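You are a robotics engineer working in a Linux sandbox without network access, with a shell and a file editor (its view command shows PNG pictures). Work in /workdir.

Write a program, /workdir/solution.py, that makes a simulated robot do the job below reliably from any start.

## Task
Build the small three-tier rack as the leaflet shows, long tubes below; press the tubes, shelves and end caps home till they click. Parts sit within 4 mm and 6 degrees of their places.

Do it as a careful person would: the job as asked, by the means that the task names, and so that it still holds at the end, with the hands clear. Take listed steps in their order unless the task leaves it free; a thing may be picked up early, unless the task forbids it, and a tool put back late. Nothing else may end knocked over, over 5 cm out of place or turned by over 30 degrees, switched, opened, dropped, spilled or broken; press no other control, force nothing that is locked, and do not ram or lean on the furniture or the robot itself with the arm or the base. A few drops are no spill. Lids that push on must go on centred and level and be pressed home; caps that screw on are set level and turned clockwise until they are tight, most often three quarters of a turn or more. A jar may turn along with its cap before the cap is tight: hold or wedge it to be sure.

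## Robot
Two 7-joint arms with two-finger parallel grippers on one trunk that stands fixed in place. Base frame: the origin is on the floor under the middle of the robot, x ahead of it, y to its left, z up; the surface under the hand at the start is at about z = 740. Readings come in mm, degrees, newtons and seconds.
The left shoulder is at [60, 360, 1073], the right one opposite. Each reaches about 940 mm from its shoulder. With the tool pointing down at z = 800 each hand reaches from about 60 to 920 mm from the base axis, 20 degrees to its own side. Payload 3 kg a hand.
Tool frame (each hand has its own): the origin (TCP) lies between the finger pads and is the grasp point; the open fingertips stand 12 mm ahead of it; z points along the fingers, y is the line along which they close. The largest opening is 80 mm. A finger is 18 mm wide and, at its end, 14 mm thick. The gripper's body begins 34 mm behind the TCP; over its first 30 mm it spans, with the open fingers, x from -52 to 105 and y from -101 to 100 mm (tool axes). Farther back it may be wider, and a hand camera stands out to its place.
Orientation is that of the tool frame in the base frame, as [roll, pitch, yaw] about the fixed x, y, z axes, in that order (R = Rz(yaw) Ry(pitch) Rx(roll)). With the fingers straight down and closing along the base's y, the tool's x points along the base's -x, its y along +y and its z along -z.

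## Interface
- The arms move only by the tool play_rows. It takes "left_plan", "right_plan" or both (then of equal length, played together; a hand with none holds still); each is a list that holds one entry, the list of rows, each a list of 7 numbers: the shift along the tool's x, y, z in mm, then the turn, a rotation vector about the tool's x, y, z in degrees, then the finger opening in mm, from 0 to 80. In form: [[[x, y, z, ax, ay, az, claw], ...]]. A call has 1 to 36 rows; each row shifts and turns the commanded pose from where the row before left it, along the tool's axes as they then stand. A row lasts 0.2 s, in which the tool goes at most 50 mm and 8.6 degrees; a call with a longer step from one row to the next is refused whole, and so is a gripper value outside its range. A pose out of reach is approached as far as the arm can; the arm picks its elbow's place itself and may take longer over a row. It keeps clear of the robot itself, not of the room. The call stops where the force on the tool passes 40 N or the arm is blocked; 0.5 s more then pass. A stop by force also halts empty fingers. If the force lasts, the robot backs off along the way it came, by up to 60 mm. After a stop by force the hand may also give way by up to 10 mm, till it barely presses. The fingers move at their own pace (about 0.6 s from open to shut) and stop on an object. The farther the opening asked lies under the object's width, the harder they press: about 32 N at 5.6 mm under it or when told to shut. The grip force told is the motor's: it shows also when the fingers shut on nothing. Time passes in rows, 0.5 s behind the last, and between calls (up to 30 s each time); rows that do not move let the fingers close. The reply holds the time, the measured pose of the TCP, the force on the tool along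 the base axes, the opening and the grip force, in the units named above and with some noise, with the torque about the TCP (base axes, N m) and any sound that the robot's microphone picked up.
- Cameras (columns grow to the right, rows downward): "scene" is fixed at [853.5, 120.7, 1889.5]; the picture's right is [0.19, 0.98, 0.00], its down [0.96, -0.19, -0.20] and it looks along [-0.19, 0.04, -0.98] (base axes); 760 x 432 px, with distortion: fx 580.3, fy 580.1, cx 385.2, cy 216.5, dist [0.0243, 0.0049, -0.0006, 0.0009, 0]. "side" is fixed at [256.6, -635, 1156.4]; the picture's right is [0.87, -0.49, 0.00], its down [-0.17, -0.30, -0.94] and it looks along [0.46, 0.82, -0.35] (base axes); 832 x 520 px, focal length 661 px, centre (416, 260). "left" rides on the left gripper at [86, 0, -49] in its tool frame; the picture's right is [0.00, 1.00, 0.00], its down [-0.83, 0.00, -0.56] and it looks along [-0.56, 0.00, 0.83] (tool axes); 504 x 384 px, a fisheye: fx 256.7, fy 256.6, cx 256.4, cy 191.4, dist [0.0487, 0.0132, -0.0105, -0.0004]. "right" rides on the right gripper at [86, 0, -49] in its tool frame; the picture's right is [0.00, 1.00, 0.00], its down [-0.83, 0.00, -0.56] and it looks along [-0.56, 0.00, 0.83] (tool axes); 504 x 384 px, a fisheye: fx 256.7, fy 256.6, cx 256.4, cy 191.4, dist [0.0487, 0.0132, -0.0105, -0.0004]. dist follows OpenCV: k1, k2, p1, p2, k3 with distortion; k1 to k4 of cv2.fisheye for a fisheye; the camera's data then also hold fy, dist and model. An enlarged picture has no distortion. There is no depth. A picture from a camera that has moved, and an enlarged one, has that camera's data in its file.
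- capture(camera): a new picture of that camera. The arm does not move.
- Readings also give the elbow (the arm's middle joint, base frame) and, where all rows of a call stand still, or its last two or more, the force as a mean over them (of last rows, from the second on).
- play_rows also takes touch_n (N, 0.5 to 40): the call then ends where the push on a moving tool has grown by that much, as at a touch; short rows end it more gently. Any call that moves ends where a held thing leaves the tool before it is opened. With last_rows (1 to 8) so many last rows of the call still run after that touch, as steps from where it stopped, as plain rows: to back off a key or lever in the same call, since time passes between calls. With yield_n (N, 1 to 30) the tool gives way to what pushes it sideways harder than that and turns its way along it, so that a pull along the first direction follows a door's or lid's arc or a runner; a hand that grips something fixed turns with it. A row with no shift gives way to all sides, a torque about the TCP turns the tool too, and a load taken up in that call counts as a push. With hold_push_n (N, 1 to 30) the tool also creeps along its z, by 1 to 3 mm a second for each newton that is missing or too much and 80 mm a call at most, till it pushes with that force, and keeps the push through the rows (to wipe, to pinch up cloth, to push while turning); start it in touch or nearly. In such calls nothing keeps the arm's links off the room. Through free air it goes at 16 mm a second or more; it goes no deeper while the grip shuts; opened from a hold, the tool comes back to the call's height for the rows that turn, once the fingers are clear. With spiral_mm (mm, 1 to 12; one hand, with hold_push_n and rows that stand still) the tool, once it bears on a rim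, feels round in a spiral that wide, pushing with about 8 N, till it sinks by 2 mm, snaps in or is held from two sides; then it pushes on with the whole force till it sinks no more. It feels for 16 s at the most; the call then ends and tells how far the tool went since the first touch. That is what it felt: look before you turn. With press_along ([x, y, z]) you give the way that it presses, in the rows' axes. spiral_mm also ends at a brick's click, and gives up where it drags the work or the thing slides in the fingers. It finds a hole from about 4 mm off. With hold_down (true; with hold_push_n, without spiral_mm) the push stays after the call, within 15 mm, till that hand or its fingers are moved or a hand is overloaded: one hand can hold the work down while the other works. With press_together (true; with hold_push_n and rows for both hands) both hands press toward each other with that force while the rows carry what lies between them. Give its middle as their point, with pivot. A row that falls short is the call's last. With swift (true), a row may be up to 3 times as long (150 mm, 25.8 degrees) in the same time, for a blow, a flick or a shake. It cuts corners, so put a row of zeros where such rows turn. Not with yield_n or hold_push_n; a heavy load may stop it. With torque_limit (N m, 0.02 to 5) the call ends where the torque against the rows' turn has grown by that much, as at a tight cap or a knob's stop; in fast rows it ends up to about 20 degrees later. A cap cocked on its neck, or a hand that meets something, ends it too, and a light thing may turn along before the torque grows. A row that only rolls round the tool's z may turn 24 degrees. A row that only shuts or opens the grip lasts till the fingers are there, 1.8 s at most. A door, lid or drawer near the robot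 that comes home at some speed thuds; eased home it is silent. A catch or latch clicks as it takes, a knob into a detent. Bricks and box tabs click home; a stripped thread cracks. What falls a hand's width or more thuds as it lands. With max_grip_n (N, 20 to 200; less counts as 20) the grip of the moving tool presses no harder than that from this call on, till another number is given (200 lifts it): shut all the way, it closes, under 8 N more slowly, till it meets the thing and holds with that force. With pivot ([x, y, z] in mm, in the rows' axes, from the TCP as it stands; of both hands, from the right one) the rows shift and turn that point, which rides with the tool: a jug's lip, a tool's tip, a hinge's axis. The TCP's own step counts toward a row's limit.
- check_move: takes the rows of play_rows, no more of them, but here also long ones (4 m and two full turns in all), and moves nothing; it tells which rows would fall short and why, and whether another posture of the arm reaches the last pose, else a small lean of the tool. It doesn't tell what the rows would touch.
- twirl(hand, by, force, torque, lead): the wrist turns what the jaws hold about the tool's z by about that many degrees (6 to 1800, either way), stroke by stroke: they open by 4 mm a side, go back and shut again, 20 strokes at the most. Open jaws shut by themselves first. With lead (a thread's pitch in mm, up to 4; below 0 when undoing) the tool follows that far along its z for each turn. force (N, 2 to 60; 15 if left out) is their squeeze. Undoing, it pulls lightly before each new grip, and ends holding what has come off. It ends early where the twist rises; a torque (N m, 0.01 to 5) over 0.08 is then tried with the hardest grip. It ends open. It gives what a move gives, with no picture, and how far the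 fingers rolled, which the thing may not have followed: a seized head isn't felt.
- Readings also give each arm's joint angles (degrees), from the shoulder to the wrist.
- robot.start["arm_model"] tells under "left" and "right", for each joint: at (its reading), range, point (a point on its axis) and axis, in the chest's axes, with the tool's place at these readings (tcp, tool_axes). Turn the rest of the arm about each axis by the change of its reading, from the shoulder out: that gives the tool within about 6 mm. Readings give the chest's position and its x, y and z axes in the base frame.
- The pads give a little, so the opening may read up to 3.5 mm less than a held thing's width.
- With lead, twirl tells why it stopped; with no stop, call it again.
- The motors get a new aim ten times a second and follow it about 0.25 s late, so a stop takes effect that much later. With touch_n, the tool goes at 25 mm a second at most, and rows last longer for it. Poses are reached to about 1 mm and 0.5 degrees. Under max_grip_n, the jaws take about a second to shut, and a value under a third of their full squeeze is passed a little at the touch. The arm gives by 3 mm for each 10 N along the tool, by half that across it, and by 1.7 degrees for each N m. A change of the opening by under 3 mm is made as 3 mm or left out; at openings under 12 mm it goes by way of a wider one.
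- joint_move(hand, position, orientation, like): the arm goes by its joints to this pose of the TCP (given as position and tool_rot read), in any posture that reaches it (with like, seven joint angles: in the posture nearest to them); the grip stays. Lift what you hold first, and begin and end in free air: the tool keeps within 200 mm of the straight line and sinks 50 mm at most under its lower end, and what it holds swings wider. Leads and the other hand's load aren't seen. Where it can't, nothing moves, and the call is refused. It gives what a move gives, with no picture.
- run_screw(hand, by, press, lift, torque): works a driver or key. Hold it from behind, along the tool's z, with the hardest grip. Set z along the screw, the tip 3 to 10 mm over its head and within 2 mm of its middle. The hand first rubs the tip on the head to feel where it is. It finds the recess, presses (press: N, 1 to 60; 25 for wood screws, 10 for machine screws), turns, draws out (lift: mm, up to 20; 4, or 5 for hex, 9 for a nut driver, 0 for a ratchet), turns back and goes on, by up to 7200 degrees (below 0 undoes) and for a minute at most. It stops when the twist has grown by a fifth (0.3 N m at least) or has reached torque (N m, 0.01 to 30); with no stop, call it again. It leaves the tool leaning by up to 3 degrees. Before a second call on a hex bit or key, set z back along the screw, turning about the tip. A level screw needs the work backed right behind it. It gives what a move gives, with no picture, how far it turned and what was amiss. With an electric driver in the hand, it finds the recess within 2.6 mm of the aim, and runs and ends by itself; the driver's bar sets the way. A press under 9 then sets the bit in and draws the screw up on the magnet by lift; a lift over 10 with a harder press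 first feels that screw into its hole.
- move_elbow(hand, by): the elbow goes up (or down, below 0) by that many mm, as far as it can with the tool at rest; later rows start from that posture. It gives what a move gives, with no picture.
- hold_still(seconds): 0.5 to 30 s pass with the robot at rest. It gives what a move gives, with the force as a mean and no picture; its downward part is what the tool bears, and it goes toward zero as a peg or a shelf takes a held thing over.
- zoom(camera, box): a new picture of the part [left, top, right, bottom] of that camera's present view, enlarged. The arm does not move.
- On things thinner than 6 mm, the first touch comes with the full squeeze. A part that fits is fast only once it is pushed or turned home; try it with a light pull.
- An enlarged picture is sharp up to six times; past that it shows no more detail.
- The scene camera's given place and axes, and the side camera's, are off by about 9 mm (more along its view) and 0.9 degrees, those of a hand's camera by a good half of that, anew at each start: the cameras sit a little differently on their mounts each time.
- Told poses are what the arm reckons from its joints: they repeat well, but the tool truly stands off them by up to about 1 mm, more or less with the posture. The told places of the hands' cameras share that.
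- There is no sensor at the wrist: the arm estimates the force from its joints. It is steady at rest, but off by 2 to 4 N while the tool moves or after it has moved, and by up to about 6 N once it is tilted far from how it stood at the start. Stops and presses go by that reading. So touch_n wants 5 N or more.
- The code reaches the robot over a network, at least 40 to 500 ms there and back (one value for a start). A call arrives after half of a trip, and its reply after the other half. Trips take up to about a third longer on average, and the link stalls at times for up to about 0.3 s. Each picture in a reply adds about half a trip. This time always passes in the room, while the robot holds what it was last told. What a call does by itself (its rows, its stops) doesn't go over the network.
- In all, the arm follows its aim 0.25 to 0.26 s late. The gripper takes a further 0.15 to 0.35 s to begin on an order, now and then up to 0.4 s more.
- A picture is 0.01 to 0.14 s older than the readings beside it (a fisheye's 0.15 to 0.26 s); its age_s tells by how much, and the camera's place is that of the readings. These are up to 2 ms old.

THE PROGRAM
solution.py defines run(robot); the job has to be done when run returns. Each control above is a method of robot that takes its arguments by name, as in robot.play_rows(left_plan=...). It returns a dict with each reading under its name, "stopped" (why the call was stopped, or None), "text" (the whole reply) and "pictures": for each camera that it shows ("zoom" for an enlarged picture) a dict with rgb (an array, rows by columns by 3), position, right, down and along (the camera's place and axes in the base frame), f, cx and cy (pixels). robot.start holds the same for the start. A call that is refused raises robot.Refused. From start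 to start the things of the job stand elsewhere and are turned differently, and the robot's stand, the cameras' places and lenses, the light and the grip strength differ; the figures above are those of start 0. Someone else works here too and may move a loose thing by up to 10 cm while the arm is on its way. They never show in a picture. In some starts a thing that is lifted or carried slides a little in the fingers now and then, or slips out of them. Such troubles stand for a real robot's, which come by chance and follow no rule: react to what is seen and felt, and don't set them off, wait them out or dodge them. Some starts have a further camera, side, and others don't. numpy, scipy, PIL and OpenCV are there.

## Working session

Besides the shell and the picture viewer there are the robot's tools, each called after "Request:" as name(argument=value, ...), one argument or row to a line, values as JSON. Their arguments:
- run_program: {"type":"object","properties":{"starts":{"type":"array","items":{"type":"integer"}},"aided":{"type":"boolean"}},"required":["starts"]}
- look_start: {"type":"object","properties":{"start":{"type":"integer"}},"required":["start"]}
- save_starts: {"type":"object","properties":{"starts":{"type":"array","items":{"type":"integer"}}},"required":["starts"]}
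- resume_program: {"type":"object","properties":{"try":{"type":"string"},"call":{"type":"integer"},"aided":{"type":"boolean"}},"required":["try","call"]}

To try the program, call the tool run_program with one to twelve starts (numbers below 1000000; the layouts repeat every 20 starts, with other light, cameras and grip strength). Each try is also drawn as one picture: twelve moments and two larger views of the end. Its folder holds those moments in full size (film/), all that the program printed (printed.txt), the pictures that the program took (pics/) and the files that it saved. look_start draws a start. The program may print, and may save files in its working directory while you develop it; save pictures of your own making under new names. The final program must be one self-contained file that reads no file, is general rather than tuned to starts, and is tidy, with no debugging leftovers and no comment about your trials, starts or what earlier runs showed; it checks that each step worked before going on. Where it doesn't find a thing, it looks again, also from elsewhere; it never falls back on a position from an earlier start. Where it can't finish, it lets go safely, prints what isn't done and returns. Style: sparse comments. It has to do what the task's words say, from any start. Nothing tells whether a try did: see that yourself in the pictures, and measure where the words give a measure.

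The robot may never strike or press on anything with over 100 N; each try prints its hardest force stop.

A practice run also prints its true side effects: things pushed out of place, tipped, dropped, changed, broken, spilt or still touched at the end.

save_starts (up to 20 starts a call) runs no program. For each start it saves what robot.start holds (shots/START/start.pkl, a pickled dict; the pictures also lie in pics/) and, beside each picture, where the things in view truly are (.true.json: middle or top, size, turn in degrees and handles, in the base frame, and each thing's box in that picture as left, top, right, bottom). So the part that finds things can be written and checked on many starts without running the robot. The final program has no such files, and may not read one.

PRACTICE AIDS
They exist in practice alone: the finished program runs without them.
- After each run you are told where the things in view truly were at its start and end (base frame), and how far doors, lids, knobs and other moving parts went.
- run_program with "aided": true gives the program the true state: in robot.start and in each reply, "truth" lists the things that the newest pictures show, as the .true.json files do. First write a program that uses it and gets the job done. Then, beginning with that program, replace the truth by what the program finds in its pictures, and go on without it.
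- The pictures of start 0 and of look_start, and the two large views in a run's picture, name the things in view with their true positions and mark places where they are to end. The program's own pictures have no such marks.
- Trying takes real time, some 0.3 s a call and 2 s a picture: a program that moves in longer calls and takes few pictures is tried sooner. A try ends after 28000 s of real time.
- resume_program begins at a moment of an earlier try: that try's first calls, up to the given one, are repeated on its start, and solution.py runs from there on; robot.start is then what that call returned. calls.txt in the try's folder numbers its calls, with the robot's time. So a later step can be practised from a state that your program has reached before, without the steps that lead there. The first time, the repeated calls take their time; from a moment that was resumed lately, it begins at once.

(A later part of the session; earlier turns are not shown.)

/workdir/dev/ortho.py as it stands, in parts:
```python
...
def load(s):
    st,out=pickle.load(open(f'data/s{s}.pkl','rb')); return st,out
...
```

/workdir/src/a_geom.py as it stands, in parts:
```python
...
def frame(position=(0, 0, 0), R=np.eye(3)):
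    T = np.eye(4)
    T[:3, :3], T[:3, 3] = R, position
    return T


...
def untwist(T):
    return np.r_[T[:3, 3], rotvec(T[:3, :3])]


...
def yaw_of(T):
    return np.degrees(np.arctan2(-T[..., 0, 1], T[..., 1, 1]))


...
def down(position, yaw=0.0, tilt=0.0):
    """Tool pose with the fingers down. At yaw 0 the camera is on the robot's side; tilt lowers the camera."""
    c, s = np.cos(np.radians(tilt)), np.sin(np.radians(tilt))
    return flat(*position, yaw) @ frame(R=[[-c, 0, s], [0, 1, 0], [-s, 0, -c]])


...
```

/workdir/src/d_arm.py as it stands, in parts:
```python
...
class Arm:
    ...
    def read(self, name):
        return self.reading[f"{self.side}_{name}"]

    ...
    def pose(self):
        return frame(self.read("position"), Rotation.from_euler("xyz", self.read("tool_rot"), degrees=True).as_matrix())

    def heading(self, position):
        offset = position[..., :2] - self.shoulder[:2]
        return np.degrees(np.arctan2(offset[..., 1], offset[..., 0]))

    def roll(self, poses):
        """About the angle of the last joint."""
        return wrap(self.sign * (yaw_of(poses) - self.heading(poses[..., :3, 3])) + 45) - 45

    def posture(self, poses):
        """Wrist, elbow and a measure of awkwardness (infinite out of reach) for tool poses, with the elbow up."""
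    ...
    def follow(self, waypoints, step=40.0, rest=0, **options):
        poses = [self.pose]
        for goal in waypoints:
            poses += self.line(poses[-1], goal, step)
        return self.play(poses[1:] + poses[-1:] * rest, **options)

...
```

```bash
cd /workdir; cat src/f_job.py
```

```text
# ---------------------------------------------------------------- the job

LOOKOUTS = [(480, 370, -12), (660, 370, 0), (640, 90, 0), (470, 90, -12)]
LOOKOUT_HEIGHT = 1100
STEPS = [LONG] * 4 + [PANEL] * 2 + [BLUE] + [SHORT] * 4 + [PANEL] * 2 + [RED] + [CAP] * 4


def around(T, low, high):
    return apply(T, Box(low, high).corners())


class Job:
    def __init__(self, robot):
        self.arms = [Arm(robot, "left"), Arm(robot, "right")]
        self.world = None
        self.todo = list(STEPS)
        self.resting = None

    # ------------------------------------------------------------ getting about

    def park(self, arm):
        if not arm.parked:
            home = down((450, 430 * arm.sign, 1120))
            arm.follow(self.world.route(arm, home) if self.world else [home])
            arm.parked = True

    def travel(self, arm, goal, rest=2):
        for other in self.arms:
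            if other is not arm:
                self.park(other)
        arm.follow(self.world.route(arm, goal) if self.world else [goal], rest=rest)

    # ------------------------------------------------------------ looking

    def wide_views(self, shift=0):
        views = []
        for arm in self.arms:
            for x, y, tilt in LOOKOUTS:
                self.travel(arm, down((x + shift, (y - shift) * arm.sign, LOOKOUT_HEIGHT), 0, tilt))
                views.append(arm.look())
        return views

    def take_stock(self, views):
        """Finds the table and all that is still to be fitted."""
        keep_views(self, views)  # dev
        rack = self.world and self.world.rack
        blockers, taken = [], np.zeros(GRID.shape[:2], bool)
        if rack:
            self.find_rack(Survey(views).nearest(rack.deck.T, 1)[0])
            top = rack.surface[:, 2].max() - TABLE
            blockers = [(Box((-114, -61, 0), (114, 61, top)), raised(rack.deck.T, TABLE - rack.deck.T[2, 3]))]
            taken |= footprint(rack.deck, 40)
        survey, parts, missing = Survey(views, blockers), [], []
        for kind in [kind for kind in (RED, BLUE) if kind in self.todo] + [BLOCK] + [BLACK] * (not rack):
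            T = survey.find_large(kind, taken)
            if T is None:
                missing.append(kind.name)
            else:
                parts.append(Part(kind, T))
                taken |= footprint(parts[-1], 40)
        standing = parts + [rack.deck] if rack else parts
        room = self.world.room if rack else Room(survey.table_top(parts), (-540, 540))
        allowed = room.edge_distance > 6
        for part in standing:
            allowed &= ~footprint(part, 8)
        for block in [part for part in parts if part.kind is BLOCK]:
            found = sorted(survey.find_tubes(block), key=lambda f: -f[0])
            for kind in TUBES:
                parts += [tube for quality, tube in found if tube.kind is kind and quality > 0.1][:self.todo.count(kind)]
        solids = [solid for part in parts for solid in part.model]
        parts += survey.find_small(allowed, solids, self.todo.count(PANEL), self.todo.count(CAP))
        self.world = World(room, parts, rack)
        missing += [kind.name for kind in (LONG, SHORT, PANEL, CAP) if len(self.world.of(kind)) < self.todo.count(kind)]
        show_world(self, survey)  # dev
        return missing

    def survey(self):
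        views = []
        for shift in (0, 45, -35):
            views += self.wide_views(shift)
            missing = self.take_stock(views)
            if not missing:
                break
            print("Not found yet:", ", ".join(missing))
        return views

    def calibrate(self, arm, target, fittings=()):
        """Measures how the hand's camera is mounted by looking at one thing from several sides."""
        model = target.kind.model + [solid for part in fittings for solid in placed(part.model, inv(target.T))]
        height = max(part.kind.height for part in [target, *fittings])
        centre, T, sightings = target.T[:3, 3] + UP * height / 2, target.T, []
        options = list(product(range(-80, 81, 10), (0, 10, 20, 30), (24, 34)))
        poses = []
        for turn, tilt, slant in options:
            R = down((0, 0, 0), arm.heading(centre) + turn, tilt)[:3, :3]
            ray = R @ [-np.sin(np.radians(slant)), 0, np.cos(np.radians(slant))]
            poses.append(frame(centre - (225 + height / 3) * ray - R @ arm.mount[:3, 3], R))
        costs = self.world.costs(arm, poses, arm.opening)
        costs[np.array(poses)[:, 2, 3] < TABLE + height + 45] = np.inf
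        for wanted in ((0, 0, 24), (-80, 0, 24), (0, 30, 24), (80, 0, 24)):
            self.travel(arm, poses[np.argmin(costs + norm((np.array(options) - wanted) / (5, 3, 6), axis=1))])
            x, y = np.array(target.kind.size[:2]) / 2 + 12
            view = arm.look(around(T, (-x, -y, 0), (x, y, height)))
            seen = search(view, model, T, 14, 2, (-1.5, 0, 1.5), range(-8, 9, 4))
            seen, quality = fit([view], model, seen, [9] * 3 + [1] * 3, (8, 6, 4, 3, 2))
            show(view, 'cal', quality, (model, seen))  # dev
            if quality < 0.35:
                raise Trouble(f"the {target.kind.name} isn't where it was")
            points, tangents = view.outline(model, seen)
            sightings.append((view, points, *view.edges_near(seen, points, tangents, 2)))
            arm.error[:], T = solve_mounting(sightings, model, T, arm.error)
            log('mount', arm.side, arm.error, T[:3, 3], yaw_of(T), quality)

    def find_rack(self, view, blockers=(), wide=True):
        rack = self.world.rack
        model, T = rack.model, rack.deck.T
        T, quality = locate([view], model, T, 6, 1, blockers=[*blockers, *rack.clutter])
        if quality < 0.33 and wide:
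            T = search(view, model, rack.deck.T, 110, 5, range(-48, 49, 4), blockers=blockers)
            T, quality = locate([view], model, T, 6, 3, blockers=blockers)
        show(view, 'rack', quality, (model, T))  # dev
        log('rack', quality, T[:3, 3], yaw_of(T), T[:3, 3] - rack.deck.T[:3, 3])
        if quality < 0.33:
            raise Trouble("the rack isn't where it was")
        rack.deck.T = flat(*T[:2, 3], rack.deck.T[2, 3], yaw_of(T))

    def measure_load(self, arm, view):
        load = arm.load
        model = placed(load.kind.model, load.T)
        T, quality = fit([view], model, view.tool, (2, 0.7, 2, 0.7, 2, 0.5), (9, 6, 4, 3, 2, 2))
        show(view, 'held', quality, (model, T))  # dev
        log('held', load.kind.name, quality, untwist(inv(view.tool) @ T))
        if quality < 0.2:
            raise Trouble(f"the {load.kind.name} sits badly in the fingers")
        load.T = inv(view.tool) @ T @ load.T

    # ------------------------------------------------------------ handling

    def pick(self, plan):
        arm, part, kind, grip = plan.arm, plan.part, plan.part.kind, GRIPS[plan.part.kind]
        log('PICK', kind.name, arm.side, part.xy, plan.cost, yaw_of(plan.grasp), 180 - lean_of(plan.grasp))
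        offset = inv(part.T) @ plan.grasp
        arm.opening = grip.opening
        self.travel(arm, raised(plan.grasp, grip.hover))
        view = arm.look(apply(part.T, kind.box.corners()) + 8 * np.sign(kind.box.corners()) * [1, 1, 0] @ part.T[:3, :3].T)
        others = self.world.without(part)
        blockers = [solid for other in others.parts if norm(other.xy - part.xy) < 220 for solid in other.model]
        T, quality = locate([view], kind.model, part.T, 7, 0 if kind in (LONG, SHORT, CAP) else 3.5,
                            blockers=blockers, silhouette=kind.dark)
        show(view, 'pick', quality, (kind.model, T))  # dev
        log('seen', kind.name, quality, T[:3, 3], yaw_of(T), T[:3, 3] - part.T[:3, 3])
        if quality < 0.38:
            raise Trouble(f"the {kind.name} isn't where it was")
        part.T = flat(*T[:2, 3], part.T[2, 3], yaw_of(T))
        grasp = part.T @ offset
        above = raised(grasp, kind.height - grip.height + 20)
        arm.follow([above], 15)
        if arm.lower(above, grasp, 5) > 3:
            raise Trouble(f"the fingers met something over the {kind.name}")
        arm.set_opening(0)
        if not arm.holds(kind):
            arm.set_opening(grip.opening)
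            raise Trouble(f"the fingers missed the {kind.name}")
        held = inv(arm.pose) @ part.T
        held[1, 3] -= apply(held, offset[:3, 3])[1]
        arm.load, self.world = Part(kind, held), others
        arm.lift(32, 12)
        return arm

    def set_down(self, arm, goal):
        load = arm.load
        goal = self.world.best_goal(arm, load.kind, load.T, [goal])[1]
        self.travel(arm, raised(goal, 30) @ inv(load.T))
        self.measure_load(arm, arm.look(apply(arm.pose, load.surface)))
        tool = goal @ inv(load.T)
        if arm.lower(raised(tool, 25), raised(tool, -1), 4, 6) > 5:
            raise Trouble(f"something is under the {load.kind.name}")
        T = arm.pose @ load.T
        arm.release()
        self.world.parts.append(Part(load.kind, flat(*T[:2, 3], TABLE, yaw_of(T))))
        arm.lift(load.kind.height + 10, 15)
        return self.world.parts[-1]

    # ------------------------------------------------------------ making room

    def set_aside(self, part, future):
        """Moves a panel or cap to a free spot from which it can be fitted when the rack stands as `future`."""
        others = self.world.without(part)
        fixed = others.parts + [others.rack.deck] if others.rack else others.parts
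        poses, (edge, far, apart, clear) = others.spots(part.kind, [fixed, [future.deck]], 20)
        reach = np.min([norm(poses[:, :2, 3] - arm.shoulder[:2], axis=1) for arm in self.arms], axis=0)
        cost = (4 * ramp(apart, 75, 25) + 4 * ramp(clear, 190, 70) + 2 * ramp(edge, 50, 20) + 3 * ramp(far, 130, 50)
                + 3 * ramp(reach, 640, 760) + 3 * ramp(reach, 430, 340) + norm(poses[:, :2, 3] - part.xy, axis=1) / 400)
        cost[(edge < 20) | (apart < 25) | (clear < 70)] = np.inf
        seats = [future.deck.T @ flat(x, 0, SOCKET_HEIGHT) for x in (-105, 105)]
        for _ in range(25):
            k = cost.argmin()
            if np.isinf(cost[k]):
                break
            cost[norm(poses[:, :2, 3] - poses[k, :2, 3], axis=1) < 30] += 1
            cost[k] = np.inf
            if self.access(others.with_rack(future), Part(part.kind, poses[k])) < 8:
                plan = self.world.plan(self.arms, part, [poses[k]], (0, 12, -12, 20, -20))
                if np.isfinite(plan.cost):
                    log('ASIDE', part.kind.name, part.xy, poses[k, :2, 3], yaw_of(poses[k]))
                    return self.set_down(self.pick(plan), poses[k])
        raise Trouble(f"no free spot for the {part.kind.name}")

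    def access(self, world, part):
        """How hard the part is to take in that world, with a hand that also reaches the rack."""
        middle = world.rack.deck.T[:3, 3]
        return min(world.without(part).costs(arm, grasps(part, [0]), GRIPS[part.kind].opening, 70).min()
                   for arm in self.arms if norm(middle[:2] - arm.shoulder[:2]) < 800)

    def rehearse(self, world, site):
        """The cost of fitting all tubes and shelves with the rack at that site."""
        world, total = world.with_rack(Rack(Part(BLACK, site), [])), 0
        for kind in (LONG, LONG, LONG, LONG, BLUE, SHORT, SHORT, SHORT, SHORT, RED):
            plan, seat = self.next_fitting(world, kind)
            total += plan.cost
            if np.isinf(total):
                break
            world = world.without(plan.part).with_rack(Rack(world.rack.deck, world.rack.fittings))
            world.rack.add(kind, seat)
        return total

    def choose_site(self, base):
        """A place for the rack that both hands reach well and that needs little clearing."""
        world = self.world.without(base, *self.world.of(PANEL, CAP))
        small = self.world.of(PANEL, CAP)
        groups = [world.of(BLOCK), world.of(BLUE, RED)] + [[part] for part in small]
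        poses, (edge, far, block, shelves, *gaps) = world.spots(BLACK, groups, 15)
        sockets = np.einsum("nij,kj->nki", poses[:, :2, :2], SOCKETS) + poses[:, None, :2, 3]
        left, right = (norm(sockets - arm.shoulder[:2], axis=2) for arm in self.arms)
        cost = (6 * ramp(right.max(1), 700, 790) ** 2 + 4 * ramp(left.max(1), 700, 800) ** 2
                + 4 * ramp(np.minimum(left, right).min(1), 470, 380) + 5 * ramp(block, 130, 40) ** 2
                + 4 * ramp(shelves, 120, 30) ** 2 + 2 * ramp(edge, 50, 20) + 4 * ramp(far, 170, 90)
                + sum(0.7 * ramp(gap, 90, 60) + 0.5 * (gap < 30) for gap in gaps)
                + norm(poses[:, :2, 3] - base.xy, axis=1) / 300 + abs(wrap(yaw_of(poses) - yaw_of(base.T), 180)) / 150)
        cost[(edge < 20) | (block < 35) | (shelves < 25) | (right.max(1) > 800) | (left.max(1) > 820)] = np.inf
        options = []
        for attempt in range(14):
            k = cost.argmin()
            if np.isinf(cost[k]) or attempt >= 3 and options:
                break
            total = world.plan(self.arms, base, [poses[k]]).cost
            total += self.rehearse(world, poses[k]) / 4 if np.isfinite(total) else 0
            log('site', poses[k, :2, 3], yaw_of(poses[k]), cost[k], total)
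            if np.isfinite(total):
                options.append((total + cost[k], poses[k]))
            cost[(norm(poses[:, :2, 3] - poses[k, :2, 3], axis=1) < 35)
                 & (abs(wrap(yaw_of(poses) - yaw_of(poses[k]), 180)) < 20)] = np.inf
        if not options:
            raise Trouble("no place for the rack")
        return min(options, key=lambda option: option[0])[1]

    def place_base(self):
        if not self.world.of(BLACK):
            raise Trouble("the black shelf isn't in sight")
        base = self.world.of(BLACK)[0]
        site = self.choose_site(base)
        future = Rack(Part(BLACK, site), []).grown(LONG, BLUE, SHORT, RED, CAP)
        for part in self.world.of(PANEL, CAP):
            if BLACK.box.distance(apply(inv(site), part.surface) * [1, 1, 0]).min() < 30:
                self.set_aside(part, future)
        plan = self.world.plan(self.arms, base, [site])
        while np.isinf(plan.cost):
            small = self.world.of(PANEL, CAP)
            freed = [self.world.without(part).plan(self.arms, base, [site]).cost for part in small]
            if np.isinf(min(freed, default=np.inf)):
                raise Trouble("the black shelf can't be taken")
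            self.set_aside(small[np.argmin(freed)], future)
            plan = self.world.plan(self.arms, base, [site])
        base = self.set_down(self.pick(plan), site)
        self.world = self.world.without(base).with_rack(Rack(base, []))

    def clear_around_rack(self):
        """Moves off the panels and caps that the growing rack would shut in."""
        for kind, stages, gone in ((PANEL, (LONG, BLUE, SHORT), (LONG, SHORT)),
                                   (CAP, (LONG, BLUE, SHORT, RED, CAP), (LONG, SHORT, BLUE, RED, PANEL))):
            future = self.world.rack.grown(*stages)
            for part in self.world.of(kind):
                if self.access(self.world.without(*self.world.of(*gone)).with_rack(future), part) > 8:
                    self.set_aside(part, future)

    # ------------------------------------------------------------ fitting

    def next_fitting(self, world, kind):
        """The plan and the seat for the next part of that kind. Far seats come first, while they are easy to reach."""
        rack, best = world.rack, (Plan(np.inf), None)
        for part in world.of(kind):
            shoulder = min((arm.shoulder[:2] for arm in self.arms), key=lambda s: norm(s - part.xy))
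            seats = sorted(rack.seats(kind), key=lambda seat: -norm((rack.deck.T @ seat)[:2, 3] - shoulder))
            for seat in seats if kind in (PANEL, CAP) else seats[:1]:
                plan = world.plan(self.arms, part, [raised(rack.deck.T @ seat, self.shortfall(rack, kind))])
                if kind in TUBES:
                    plan.cost += (900 - norm(part.xy - shoulder)) / 100 * 0
                if plan.cost < best[0].cost:
                    best = plan, seat
        return best

    @staticmethod
    def shortfall(rack, kind):
        """How far over its seat a panel is let go, as the hand can't go down between long tubes."""
        return max(0, rack.post_top - SOCKET_HEIGHT - GRIPS[PANEL].height - 35) if kind is PANEL else 0

    def align(self, arm, seat, gap):
        """Hovers over the seat, measures load and rack in one picture, and returns the tool pose that seats the load."""
        rack, load = self.world.rack, arm.load
        lift = self.shortfall(rack, load.kind)
        goal = raised(self.world.best_goal(arm, load.kind, load.T, [raised(rack.deck.T @ seat, lift)])[1], -lift)
        seat = inv(rack.deck.T) @ goal
        self.travel(arm, raised(goal, gap) @ inv(load.T))
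        x, y = np.array(load.kind.size[:2]) / 2 + 25
        for _ in range(4):
            view = arm.look(around(rack.deck.T @ seat, (-x, -y, 10 - seat[2, 3]), (x, y, gap + load.kind.height)))
            self.measure_load(arm, view)
            held = arm.pose @ load.T
            self.find_rack(view, placed(load.kind.model, held), wide=False)
            goal = rack.deck.T @ seat
            turn = untwist(inv(goal) @ held)[3:]
            log('align', turn, goal[:3, 3] - held[:3, 3])
            if load.kind in SHELVES:
                askew = max(abs(turn[2]) / 0.3, norm(turn[:2]) / 0.8)
            else:
                askew = max(abs(turn[2]) / 0.7 * (load.kind is PANEL), norm(turn[:2]) / (3 if load.kind is CAP else 1.2))
            if askew < 1 and norm(goal[:2, 3] - held[:2, 3]) < 5:
                break
            arm.follow([raised(goal, gap) @ inv(load.T)], 10, rest=2)
            held = arm.pose @ load.T
        return frame(goal[:3, 3] - held[:3, 3]) @ arm.pose

    def insert(self, arm, seat):
        """Brings the load onto its seat and lets go. Returns whether it has clicked."""
        rack, kind = self.world.rack, arm.load.kind
        entry = {PANEL: rack.post_top - SOCKET_HEIGHT if kind is PANEL else 0, CAP: CAP_DEPTH}.get(kind, SOCKET_DEPTH)
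        gap, stop = entry + (25 if kind is CAP else 9), max(self.shortfall(rack, kind), 1.5)
        for attempt in range(3):
            tool = self.align(arm, seat, gap)
            arm.follow([raised(tool, entry + 3)], 8)
            short = arm.lower(raised(tool, entry + 3), raised(tool, stop), 3)
            log('short', short, arm.read('force'), arm.read('wrist_torque'))
            if short < (2.5 if kind is CAP else 6) and (kind not in SHELVES or self.lies_level(arm, seat)):
                break
            arm.follow([raised(tool, gap)], 8)
        else:
            raise Trouble(f"the {kind.name} won't go onto its seat")
        clicked = False
        if kind in (LONG, SHORT, CAP):
            arm.follow([raised(arm.pose, -13)], 1.5, touch_n=13 if kind is CAP else 19)
            clicked = arm.heard_snap()
            log('press', clicked, arm.pose[2, 3] - tool[2, 3], arm.read('force'))
        arm.release()
        arm.follow([raised(tool, entry * (kind is PANEL) + 45)], 15)
        return clicked

    def lies_level(self, arm, seat):
        self.measure_load(arm, arm.look(apply(arm.pose, arm.load.surface)))
        held = arm.pose @ arm.load.T
        log('level', lean_of(held), held[2, 3] - (self.world.rack.deck.T @ seat)[2, 3])
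        return lean_of(held) < 2 and held[2, 3] - (self.world.rack.deck.T @ seat)[2, 3] < 5.5

    def press(self, kind, seat):
        """Presses a resting part home with shut fingertips."""
        rack = self.world.rack
        top = rack.deck.T @ seat @ flat(0, 0, CLOTH_HEIGHT if kind in SHELVES else kind.height)
        poses = np.array([down(top[:3, 3] + 12 * UP, yaw) for yaw in range(0, 360, 10)])
        options = [(self.world.costs(arm, poses, 0, 45) + arm.parked, arm) for arm in self.arms]
        costs, arm = min(options, key=lambda option: option[0].min())
        tool = poses[costs.argmin()]
        arm.opening = 0
        self.travel(arm, raised(tool, 45), rest=0)
        clicked = False
        for force in (28, 35):
            arm.follow([raised(tool, 14)], 15)
            arm.lower(raised(tool, 14), raised(tool, -16), 2, force)
            clicked = arm.heard_snap()
            log('pressed', clicked, arm.pose[2, 3] - tool[2, 3], arm.read('force'))
            if clicked:
                break
        arm.follow([raised(tool, 45)], 15)
        return clicked

    def fit_next(self):
        kind, rack = self.todo[0], self.world.rack
        arm = next((arm for arm in self.arms if arm.load), None)
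        if not arm:
            if not self.world.of(kind):
                raise Trouble(f"no {kind.name} in sight")
            plan, self.seat = self.next_fitting(self.world, kind)
            if np.isinf(plan.cost):
                raise Trouble(f"no way to take a {kind.name}")
            arm = self.pick(plan)
        clicked = self.insert(arm, self.seat)
        if kind is not PANEL and not clicked and not self.press(kind, self.seat):
            raise Trouble(f"the {kind.name} didn't click")
        rack.add(kind, self.seat)
        self.todo.pop(0)
        log('DONE', kind.name, len(self.todo))

    # ------------------------------------------------------------ the whole

    def recover(self):
        for arm in self.arms:
            if not arm.parked:
                arm.lift(40, 12)
        arm = next((arm for arm in self.arms if arm.load), None)
        if not arm:
            self.survey()
        elif self.world.rack:
            arm.lift(min(80, 1130 - arm.pose[2, 3]))
            arm.follow([arm.pose], rest=2)
            self.find_rack(arm.look(), placed(arm.load.kind.model, arm.pose @ arm.load.T))

    def persist(self, step):
        for attempt in range(4):
            try:
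                if attempt:
                    self.recover()
                return step()
            except Trouble as trouble:
                print("Trouble:", trouble)
                log('TROUBLE', str(trouble))
        raise Trouble("too many troubles")

    def calibrate_hands(self):
        for arm, kind in zip(self.arms, (BLACK, BLOCK)):
            if not self.world.of(kind):
                raise Trouble(f"the {kind.name} isn't in sight")
            self.calibrate(arm, self.world.of(kind)[0], self.world.of(*TUBES) if kind is BLOCK else ())

    def build(self):
        views = self.survey()
        self.persist(self.calibrate_hands)
        if self.take_stock(views):
            self.survey()
        checkpoint(self, views)  # dev
        self.persist(self.place_base)
        self.persist(self.clear_around_rack)
        while self.todo:
            self.persist(self.fit_next)


def run(robot):
    job = Job(robot)
    try:
        job.build()
        print("The rack is built.")
    except Trouble as trouble:
        print(f"Stopped: {trouble}. Not fitted:", ", ".join(kind.name for kind in job.todo))
    for arm in job.arms:
        job.park(arm)
```

```bash
cd /workdir; ls runs/022_start41 runs/022_start41/film; cat runs/022_start41/calls.txt | cut -c1-200 | tail -40; cat runs/022_start41/log.txt | cut -c1-260 | grep -v "hardest" | tail -30
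```

```text
runs/022_start41:
calls.txt
film
film.png
log.txt
o001_map.png
o002_cal.jpg
o002_cal.pkl
o003_cal.jpg
o003_cal.pkl
o004_cal.jpg
o004_cal.pkl
o005_cal.jpg
o005_cal.pkl
pics
printed.txt
solution.py
survey000.pkl

runs/022_start41/film:
00_0s.png
01_13s.png
02_19s.png
03_42s.png
04_57s.png
05_63s.png
06_76s.png
07_83s.png
08_95s.png
09_108s.png
10_113s.png
11_125s.png
20 47.5 s play_rows
21 47.9 s zoom
22 52.0 s play_rows
23 52.4 s zoom
24 57.2 s play_rows
25 57.7 s zoom
26 62.6 s play_rows
27 63.0 s zoom
28 69.1 s play_rows
29 70.8 s play_rows
30 73.1 s play_rows
31 73.5 s capture
32 76.4 s play_rows
33 76.8 s capture
34 80.3 s play_rows
35 80.6 s capture
36 83.5 s play_rows
37 83.9 s capture
38 87.7 s play_rows
39 89.4 s play_rows
40 91.5 s play_rows
41 92.0 s capture
42 94.8 s play_rows
43 95.2 s capture
44 98.7 s play_rows
45 99.1 s capture
46 102.0 s play_rows
47 102.4 s capture
48 106.0 s play_rows
49 107.6 s play_rows
50 109.8 s play_rows
51 110.2 s capture
52 113.0 s play_rows
53 113.4 s capture
54 116.9 s play_rows
55 117.3 s capture
56 120.1 s play_rows
57 120.5 s capture
58 123.0 s play_rows
59 124.3 s play_rows
[52|49]    pic o003_cal
[52|49] mount left [-1.69  0.86  1.47  0.57  0.08 -0.01] [805.07 126.34 740.23] 90.5 0.81
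[57|53]    pic o004_cal
[57|53] mount left [-1.8   0.34  1.97  0.64  0.09 -0.54] [805.17 126.28 739.65] 91.03 0.65
[63|56]    pic o005_cal
[63|56] mount left [-1.94  0.31  2.04  0.62  0.13 -0.53] [805.21 126.31 739.57] 91.03 0.8
[69|58] TROUBLE the left arm was stopped: stopped in row 15 (left hand): the arm was blocked; the commanded pose is now the measured one
[88|69]    .. left [ 455.8  361.1 1117.6] [ -5.8  -68.9    2.4    0.29   2.5    0.29] [ 1.3  1.5 -0.1] 80.0 stopped in row 10 (left hand): the arm was blocked (forearm on something outside); the com {'the left forearm leant on something, up to 43 N': '', 'hard
[88|69] TROUBLE the left arm was stopped: stopped in row 10 (left hand): the arm was blocked (forearm on something outside); the commanded pose is now the measured one
[106|80]    .. left [ 456.   319.  1112.4] [  -6.   -111.      7.6     0.59    3.9     0.28] [2.1 0.8 1.4] 80.0 stopped in row 9 (left hand): the arm was blocked; the commanded pose is now the measured  {'the left forearm leant on something, up to 34 N': '', '
[106|80] TROUBLE the left arm was stopped: stopped in row 9 (left hand): the arm was blocked; the commanded pose is now the measured one
[123|90]    .. left [ 458.3  287.  1112. ] [  -8.3  -143.      8.     -0.2     5.2     0.01] [-0.3  0.1  1.4] 80.0 stopped in row 8 (left hand): the arm was blocked (forearm on something outside); the comm {'the left forearm leant on something, up to 48 N': ''
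[123|90] TROUBLE the left arm was stopped: stopped in row 8 (left hand): the arm was blocked (forearm on something outside); the commanded pose is now the measured one
[124|90]    .. left [ 458.3  288.6 1113.6] [  -8.3  -141.4     6.4    -0.3     5.2     0.01] [-0.5  0.   1.8] 80.0 stopped in row 3 (left hand): the arm was blocked (forearm on something outside); the comm {'the left forearm leant on something, up to 23 N': ''
Traceback (most recent call last):
  File "solution.py", line 1478, in run
    try: _run(Spy(robot))
         ~~~~^^^^^^^^^^^^
  File "solution.py", line 1430, in run
    job.park(arm)
    ~~~~~~~~^^^^^
  File "solution.py", line 1002, in park
    arm.follow(self.world.route(arm, home) if self.world else [home])
    ~~~~~~~~~~^^^^^^^^^^^^^^^^^^^^^^^^^^^^^^^^^^^^^^^^^^^^^^^^^^^^^^^
  File "solution.py", line 713, in follow
    return self.play(poses[1:] + poses[-1:] * rest, **options)
           ~~~~~~~~~^^^^^^^^^^^^^^^^^^^^^^^^^^^^^^^^^^^^^^^^^^
  File "solution.py", line 704, in play
    raise Trouble(f"the {self.side} arm was stopped: {self.reading['stopped']}")
<run_path>.Trouble: the left arm was stopped: stopped in row 3 (left hand): the arm was blocked (forearm on something outside); the commanded pose is now the measured one
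```

```bash
cd /workdir; ls dev data; cat dev/lib.py; cat dev/lay.py; ls shots | head -30
```

```text
data:
s20.pkl
s21.pkl
s22.pkl
s23.pkl
s24.pkl
s25.pkl
s26.pkl
s27.pkl
s28.pkl
s29.pkl
s30.pkl
s31.pkl
s32.pkl
s33.pkl
s34.pkl
s35.pkl
s36.pkl
s37.pkl
s38.pkl
s39.pkl

dev:
base.py
build.py
c1.py
c2.py
c3.py
c4.py
c5.py
e1.py
e10.py
e11.py
e12.py
e2.py
e3.py
e4.py
e5.py
e6.py
e7.py
e8.py
e9.py
g1.py
g2.py
g3.py
lay.py
lib.py
mont.py
off.py
ortho.py
st15.py
tile.py
vis.py
x1.py
import sys,pickle,json,glob,time,os
exec(''.join(open(f).read() for f in sorted(glob.glob('/workdir/src/[a-y]_*.py'))))
np.set_printoptions(precision=2,suppress=True,linewidth=180)
VERB=[True]
def log(*a):
    if VERB[0]: print('   ',*[x if isinstance(x,(str,bool)) else np.round(x,2) for x in a])
def show(*a): pass
trace=show_world=keep_views=checkpoint=show
def from_pics(d):
    E={k:np.zeros(6) for k in('left','right')}; V=[]; RC=Rotation.from_matrix(np.c_[[0,1,0],[-.8269,0,-.5624],[-.5624,0,.8269]]).as_matrix()
    for f in sorted(glob.glob(d+'/pics/*.json')):
        side=f.split('_')[-1][:-5]
        if side in E and '/000_' not in f:
            p=json.load(open(f)); p['rgb']=cv2.imread(f[:-5]+'.png')[:,:,::-1].copy()
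            V.append(View(p,camera_pose(p)@inv(frame((86,0,-49.4),RC)),80,E[side]))
    return V
def overlay(view,*items,z=1):
    im=cv2.resize(np.ascontiguousarray(view.picture['rgb'][:,:,::-1]),None,fx=z,fy=z,interpolation=cv2.INTER_CUBIC)
    for model,T in items:
        P,_=view.outline(model,T)
        for u in (view.project(apply(T,P))+.5)*z-.5: cv2.circle(im,(int(u[0]*16),int(u[1]*16)),10,(0,255,255),-1,cv2.LINE_AA,4)
    return im
import json,pickle,glob,numpy as np
for s in range(20):
    d=pickle.load(open(f'shots/{s}/start.pkl','rb'))
    T={}
    for f in glob.glob(f'shots/{s}/pics/*.true.json'):
        for t in json.load(open(f))['things']:
            T[(t['name'],tuple(t['centre']))]=t
    print('---',s,'L',d['left_position'],d['left_tool_rot'],'R',d['right_position'],d['right_tool_rot'],'chest',d['chest position'],np.round(d['chest axes'][0],3), list(d['pictures']))
    sc=d['pictures']['scene']; print('   scene',sc['position'],sc['along'],sc['f'])
    for n in sorted(set(k[0] for k in T)):
        L=[t for k,t in T.items() if k[0]==n]
        if 'tube' in n:
            c=np.array([t['centre'] for t in L]); print('  ',n,len(L),c.mean(0),L[0]['yaw'])
        else: print('  ',n,[(int(t['centre'][0]),int(t['centre'][1]),int(t['centre'][2]),int(t['yaw'])) for t in L])
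0
1
10
11
12
13
14
15
16
17
18
19
2
3
4
5
6
7
8
9
```

View /workdir/runs/022_start41/film.png

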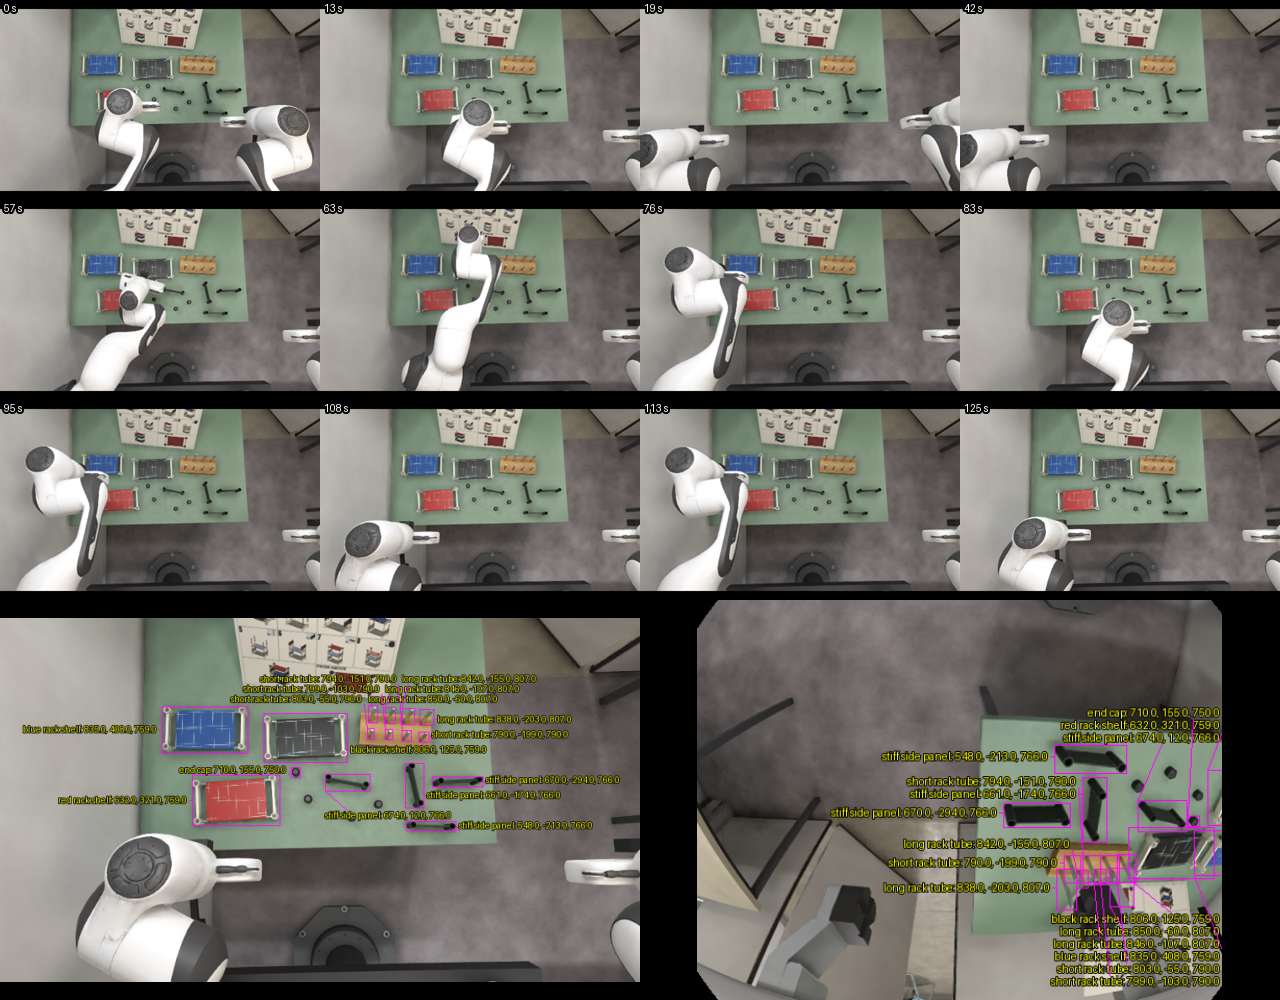

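```bash
cd /workdir; cat runs/022_start41/printed.txt | cut -c1-400 | head -30; python3 - <<'E'
import pickle
d=pickle.load(open('shots/1/start.pkl','rb'))
for s in ('left','right'):
    m=d['arm_model'][s]
    for k,v in m.items(): print(s,k,v)
print(d['left_joint angles'],d['left_elbow'],d['left_position'],d['chest position'],d['chest axes'])
E
grep -n "joint_move\|move_elbow" -r dev/*.py | head
```

```text
Trouble: the left arm was stopped: stopped in row 15 (left hand): the arm was blocked; the commanded pose is now the measured one
Trouble: the left arm was stopped: stopped in row 10 (left hand): the arm was blocked (forearm on something outside); the commanded pose is now the measured one
Trouble: the left arm was stopped: stopped in row 9 (left hand): the arm was blocked; the commanded pose is now the measured one
Trouble: the left arm was stopped: stopped in row 8 (left hand): the arm was blocked (forearm on something outside); the commanded pose is now the measured one
Stopped: too many troubles. Not fitted: long tube, long tube, long tube, long tube, side panel, side panel, blue shelf, short tube, short tube, short tube, short tube, side panel, side panel, red shelf, end cap, end cap, end cap, end cap
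CRASH <run_path>.Trouble: the left arm was stopped: stopped in row 3 (left hand): the arm was blocked (forearm on something outside); the commanded pose is now the measured one
left at [10.65, -10.96, 6.5, 127.63, 1.37, 63.27, 16.29]
left range [[-164.0, 164.0], [-99.0, 99.0], [-164.0, 164.0], [6.0, 174.0], [-164.0, 164.0], [-33.0, 179.0], [-209.0, 119.0]]
left point [[60.0, 360.0, 0.0], [60.0, 360.0, 0.0], [1.0, 371.1, 310.2], [78.3, 347.1, 325.8], [442.4, 237.8, 226.7], [442.4, 237.8, 226.7], [526.8, 212.9, 119.7]]
left axis [[0.0, 0.0, -1.0], [0.1848, 0.9828, 0.0], [0.1868, -0.0351, -0.9818], [0.2928, 0.9559, 0.0215], [-0.8567, 0.2523, 0.4499], [0.2826, 0.9592, 0.0002], [0.0001, -0.0002, 1.0]]
left slides [False, False, False, False, False, False, False]
left tcp [526.7, 213.0, 19.7]
left tool_axes [[-1.0, 0.0021, 0.0001], [0.0021, 1.0, 0.0002], [-0.0001, 0.0002, -1.0]]
right at [4.15, -4.59, 5.07, 120.21, 0.44, 64.35, 9.0]
right range [[-164.0, 164.0], [-99.0, 99.0], [-164.0, 164.0], [6.0, 174.0], [-164.0, 164.0], [-33.0, 179.0], [-209.0, 119.0]]
right point [[60.0, -360.0, 0.0], [60.0, -360.0, 0.0], [34.8, -361.8, 315.0], [115.9, -348.6, 321.6], [493.0, -288.2, 229.8], [493.0, -288.2, 229.8], [580.0, -274.4, 122.8]]
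right axis [[0.0, 0.0, 1.0], [-0.0724, 0.9974, 0.0], [-0.0799, -0.0058, 0.9968], [-0.16, 0.9871, -0.0071], [0.8904, 0.1412, -0.4326], [-0.1568, 0.9876, -0.0002], [0.0004, -0.0002, -1.0]]
right slides [False, False, False, False, False, False, False]
right tcp [580.0, -274.4, 22.8]
right tool_axes [[-1.0, -0.0004, -0.0004], [-0.0004, 1.0, -0.0002], [0.0004, -0.0002, -1.0]]
[10.6, -11.0, 6.5, 127.6, 1.4, 63.3, 16.3] [78.0, 347.0, 1398.9] [526.6, 213.1, 1092.6] [0.1, 0.1, 1072.9] [[1.0, 0.0004, 0.0], [-0.0004, 1.0, 0.0], [0.0, 0.0, 1.0]]
dev/e12.py:7:    r=robot.move_elbow(hand='left',by=100); L.last=r; J('elbow')
```

```bash
cd /workdir; cat > /tmp/exp.py <<'E'

def log(*a): print(*[x if isinstance(x,(str,bool)) else np.round(x,1) for x in a])
np.set_printoptions(precision=1, suppress=True, linewidth=200)
def trace(*a): pass
def run(robot):
    import pickle
    S=robot.start
    print([k for k in S if not k.startswith('right')])
    r=robot.hold_still(seconds=0.5)
    class R:
        start=dict(r, arm_model={'left':{'point':[[60,360,0]]*2}}, pictures={'left':robot.capture(camera='left')['pictures']['left']})
        play_rows=staticmethod(robot.play_rows)
    a=Arm(R,'left'); a.opening=80
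    def J(t): log(t,a.reading['time_s'],a.pose[:3,3],yaw_of(a.pose),'q',a.read('joint angles'),'el',a.read('elbow'),'ideal',a.posture(a.pose[None])[1][0])
    def centre():
        q=a.read('joint angles'); P=a.pose
        like=[-a.sign*a.heading(P[:3,3])*1.0,q[1],0,q[3],0,q[5],float(a.roll(P))]
        r=robot.joint_move(hand='left',position=a.read('position'),orientation=a.read('tool_rot'),like=[float(v) for v in like])
        a.reading=r; log('like',like, r['text'][:150]); J('centred'); log('err',untwist(inv(P)@a.pose))
    J('start')
    a.follow([frame([*a.pose[:2,3],1100],a.pose[:3,:3])]); J('up')
    centre()
    for p,yaw in (((600,200,1100),0),((600,200,1100),80),((600,200,1100),-80),((750,0,1100),-80),((750,0,1100),60),((500,250,1100),60),((500,250,1100),-90),((750,100,1100),-90),((750,100,1100),0),((450,300,1120),0)):
        a.follow([down(p,yaw)]); J('go')
    centre()
    a.follow([down((450,430,1120))]); J('park')
E
cat src/a_geom.py src/b_view.py src/c_map.py src/d_arm.py src/e_plan.py /tmp/exp.py > solution.py
```

```text
(no output)
```

Request:
resume_program(
  try="022_start41",
  call=27,
)

```text
start 41: the program crashed; ended at 67 s after 3 calls; force stops 0; side effects: none; picture: runs/023_start41/film.png
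truly, at the start (base frame, mm): black rack shelf middle [806.0, 125.0, 759.0], turned -89.0 degrees; stiff side panel middle [674.0, 12.0, 766.0], turned -12.0 degrees; stiff side panel middle [661.0, -174.0, 766.0], turned 100.0 degrees; stiff side panel middle [670.0, -294.0, 766.0], turned -179.0 degrees; stiff side panel middle [548.0, -213.0, 766.0], turned -3.0 degrees; long rack tube middle [850.0, -60.0, 807.0], turned -95.0 degrees; long rack tube middle [846.0, -107.0, 807.0], turned -95.0 degrees; long rack tube middle [842.0, -155.0, 807.0], turned -95.0 degrees; long rack tube middle [838.0, -203.0, 807.0], turned -95.0 degrees; blue rack shelf middle [835.0, 408.0, 759.0], turned -91.0 degrees; short rack tube middle [803.0, -55.0, 790.0], turned -95.0 degrees; short rack tube middle [799.0, -103.0, 790.0], turned -95.0 degrees; short rack tube middle [794.0, -151.0, 790.0], turned -95.0 degrees; short rack tube middle [790.0, -199.0, 790.0], turned -95.0 degrees; red rack shelf middle [632.0, 321.0, 759.0], turned 93.0 degrees; end cap middle [710.0, 155.0, 750.0], turned 119.0 degrees
truly, at the end (base frame, mm): black rack shelf middle [806.0, 125.0, 759.0], turned -89.0 degrees; stiff side panel middle [674.0, 12.0, 766.0], turned -12.0 degrees; stiff side panel middle [661.0, -174.0, 766.0], turned 100.0 degrees; stiff side panel middle [670.0, -294.0, 766.0], turned -179.0 degrees; stiff side panel middle [548.0, -213.0, 766.0], turned -3.0 degrees; long rack tube middle [850.0, -60.0, 807.0], turned -95.0 degrees; long rack tube middle [846.0, -107.0, 807.0], turned -95.0 degrees; long rack tube middle [842.0, -155.0, 807.0], turned -95.0 degrees; long rack tube middle [838.0, -203.0, 807.0], turned -95.0 degrees; blue rack shelf middle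 [835.0, 408.0, 759.0], turned -91.0 degrees; short rack tube middle [803.0, -55.0, 790.0], turned -95.0 degrees; short rack tube middle [799.0, -103.0, 790.0], turned -95.0 degrees; short rack tube middle [794.0, -151.0, 790.0], turned -95.0 degrees; short rack tube middle [790.0, -199.0, 790.0], turned -95.0 degrees; red rack shelf middle [632.0, 321.0, 759.0], turned 93.0 degrees; end cap middle [710.0, 155.0, 750.0], turned 119.0 degrees
['stopped', 'text', 'time_s', 'left_position', 'left_tool_rot', 'left_force', 'left_wrist_torque', 'left_grip_width', 'left_grasp_force', 'left_joint angles', 'left_elbow', 'chest position', 'chest axes', '1.30 times; it has an f, cx and cy of its own', 'pictures', 'arm_model']
start 64.5 [800.1 117.8 927.3] 62.9 q [ 33.7  56.9 -28.6  56.8  25.   71.7  71.5] el [ 334.8  223.9 1185. ] ideal [ 347.9  265.7 1194.9]
Traceback (most recent call last):
  File "solution.py", line 998, in run
    a.follow([frame([*a.pose[:2,3],1100],a.pose[:3,:3])]); J('up')
    ~~~~~~~~^^^^^^^^^^^^^^^^^^^^^^^^^^^^^^^^^^^^^^^^^^^^^
  File "solution.py", line 713, in follow
    return self.play(poses[1:] + poses[-1:] * rest, **options)
           ~~~~~~~~~^^^^^^^^^^^^^^^^^^^^^^^^^^^^^^^^^^^^^^^^^^
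  File "solution.py", line 706, in play
    raise Trouble(f"the {self.side} arm fell short")
<run_path>.Trouble: the left arm fell short
```

```bash
cd /workdir; sed -i 's/a.follow(\[frame(\[\*a.pose\[:2,3\],1100\],a.pose\[:3,:3\])\])/a.follow([down((650,150,1050),0)])/; s/(750,0,1100)/(700,100,1050)/g; s/(750,100,1100)/(700,200,1050)/g' /tmp/exp.py; cat src/a_geom.py src/b_view.py src/c_map.py src/d_arm.py src/e_plan.py /tmp/exp.py > solution.py
```

```text
(no output)
```

Request:
resume_program(
  try="022_start41",
  call=27,
)

```text
start 41: the program ran to its end; ended at 107 s after 16 calls; force stops 0; side effects: none; picture: runs/024_start41/film.png
truly, at the start (base frame, mm): black rack shelf middle [806.0, 125.0, 759.0], turned -89.0 degrees; stiff side panel middle [674.0, 12.0, 766.0], turned -12.0 degrees; stiff side panel middle [661.0, -174.0, 766.0], turned 100.0 degrees; stiff side panel middle [670.0, -294.0, 766.0], turned -179.0 degrees; stiff side panel middle [548.0, -213.0, 766.0], turned -3.0 degrees; long rack tube middle [850.0, -60.0, 807.0], turned -95.0 degrees; long rack tube middle [846.0, -107.0, 807.0], turned -95.0 degrees; long rack tube middle [842.0, -155.0, 807.0], turned -95.0 degrees; long rack tube middle [838.0, -203.0, 807.0], turned -95.0 degrees; blue rack shelf middle [835.0, 408.0, 759.0], turned -91.0 degrees; short rack tube middle [803.0, -55.0, 790.0], turned -95.0 degrees; short rack tube middle [799.0, -103.0, 790.0], turned -95.0 degrees; short rack tube middle [794.0, -151.0, 790.0], turned -95.0 degrees; short rack tube middle [790.0, -199.0, 790.0], turned -95.0 degrees; red rack shelf middle [632.0, 321.0, 759.0], turned 93.0 degrees; end cap middle [710.0, 155.0, 750.0], turned 119.0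 degrees
truly, at the end (base frame, mm): black rack shelf middle [806.0, 125.0, 759.0], turned -89.0 degrees; stiff side panel middle [674.0, 12.0, 766.0], turned -12.0 degrees; stiff side panel middle [661.0, -174.0, 766.0], turned 100.0 degrees; stiff side panel middle [670.0, -294.0, 766.0], turned -179.0 degrees; stiff side panel middle [548.0, -213.0, 766.0], turned -3.0 degrees; long rack tube middle [850.0, -60.0, 807.0], turned -95.0 degrees; long rack tube middle [846.0, -107.0, 807.0], turned -95.0 degrees; long rack tube middle [842.0, -155.0, 807.0], turned -95.0 degrees; long rack tube middle [838.0, -203.0, 807.0], turned -95.0 degrees; blue rack shelf middle [835.0, 408.0, 759.0], turned -91.0 degrees; short rack tube middle [803.0, -55.0, 790.0], turned -95.0 degrees; short rack tube middle [799.0, -103.0, 790.0], turned -95.0 degrees; short rack tube middle [794.0, -151.0, 790.0], turned -95.0 degrees; short rack tube middle [790.0, -199.0, 790.0], turned -95.0 degrees; red rack shelf middle [632.0, 321.0, 759.0], turned 93.0 degrees; end cap middle [710.0, 155.0, 750.0], turned 119.0 degrees
 56.9 -28.6  56.8  25.   71.7  71.5] el [ 335.   223.9 1185.1] ideal [ 348.   265.7 1194.5]
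up 67.5 [ 649.5  150.5 1049.7] -0.3 q [ 44.4  16.  -27.4 102.7   8.3  63.3  13.9] el [ 199.  277. 1357.] ideal [ 209.3  307.  1358.6]
like [ 19.6  16.    0.  102.7   0.   63.3  19.3] time_s: 69.4
left_position: [649.3, 150.7, 1049.4]
left_tool_rot: [179.9, 0.0, -180.0]
left_force: [0.0, 0.2, 0.7]
left_wrist_torque: [-0.05, -0.04, 0
centred 69.4 [ 649.3  150.7 1049.4] 0.0 q [ 20.1  14.4  -0.5 102.8   0.1  62.8  19.4] el [ 209.2  305.8 1359.1] ideal [ 209.   306.9 1358.7]
err [ 0.2  0.2  0.3 -0.2 -0.1 -0.3]
go 70.8 [ 600.8  200.1 1100.3] -0.1 q [ 18.2   1.5  -1.8 112.3   0.1  66.1  16.3] el [ 147.1  334.  1387.2] ideal [ 147.4  334.1 1386.6]
go 73.7 [ 599.8  200.4 1100.2] 79.8 q [ 18.5   1.4  -2.  112.5   0.2  66.   96.2] el [ 145.9  333.9 1386.9] ideal [ 145.9  334.5 1387. ]
go 78.6 [ 599.5  200.5 1100.3] -80.2 q [ 15.7   1.7   0.8 112.    0.1  66.8 -63.8] el [ 148.1  333.9 1386. ] ideal [ 147.7  334.  1386.5]
go 80.3 [ 700.2   99.9 1050.6] -79.9 q [ 19.6  26.7   3.2  84.3  -1.7  69.1 -56.8] el [ 262.   282.9 1318.1] ideal [ 259.4  278.7 1318.5]
go 84.7 [ 700.9   99.6 1050.6] 60.2 q [ 35.6  27.5 -17.1  84.5   8.6  69.   77.5] el [ 250.2  253.9 1317. ] ideal [ 259.1  279.3 1318.9]
go 87.0 [ 499.7  250.8 1099.1] 59.9 q [ 36.8 -19.  -21.1 133.5  -7.5  64.4  79.9] el [  53.  402. 1397.] ideal [  43.2  364.  1399.1]
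go 91.7 [ 500.1  251.  1099.4] -90.3 q [ 59.3 -23.5 -41.  132.6 -16.8  66.7 -62.8] el [  71.   447.1 1388.1] ideal [  44.7  363.7 1399.2]
go 93.8 [ 700.4  201.4 1051.3] -89.7 q [ 51.9  27.6 -46.1  92.8  21.1  68.8 -88.5] el [ 228.1  242.  1327.1] ideal [ 242.6  314.8 1340. ]
go 96.9 [ 700.1  199.  1048.9] -0.0 q [ 62.   34.4 -60.3  92.7  31.3  71.3  -4.4] el [ 223.1  207.  1311. ] ideal [ 242.   314.3 1340.3]
go 99.4 [ 449.1  301.1 1120.5] -0.3 q [ 134.8   43.1 -136.1  138.9   29.3   76.5  -17.6] el [ -21.   197.1 1344. ] ideal [ -22.6  372.3 1388.8]
like [  8.6  43.1   0.  138.9   0.   76.5   8.3] time_s: 104.8
left_position: [449.3, 300.7, 1121.1]
left_tool_rot: [180.0, 0.4, 179.7]
left_force: [0.8, 1.5, 0.9]
left_wrist_torque: [-0.19, 0.09, -0
centred 104.8 [ 449.3  300.7 1121.1] -0.3 q [  8.5 -29.4   0.1 140.5   0.   68.5   8.3] el [ -23.1  372.  1389. ] ideal [ -22.7  372.5 1388.7]
err [-0.2 -0.4 -0.6 -0.1 -0.1  0. ]
park 106.5 [ 449.4  430.9 1118.9] -0.1 q [  1.9 -29.1 -10.8 139.9  -5.3  69.2  -5.7] el [ -22.1  378.1 1389. ] ideal [ -17.2  345.6 1390.1]
```

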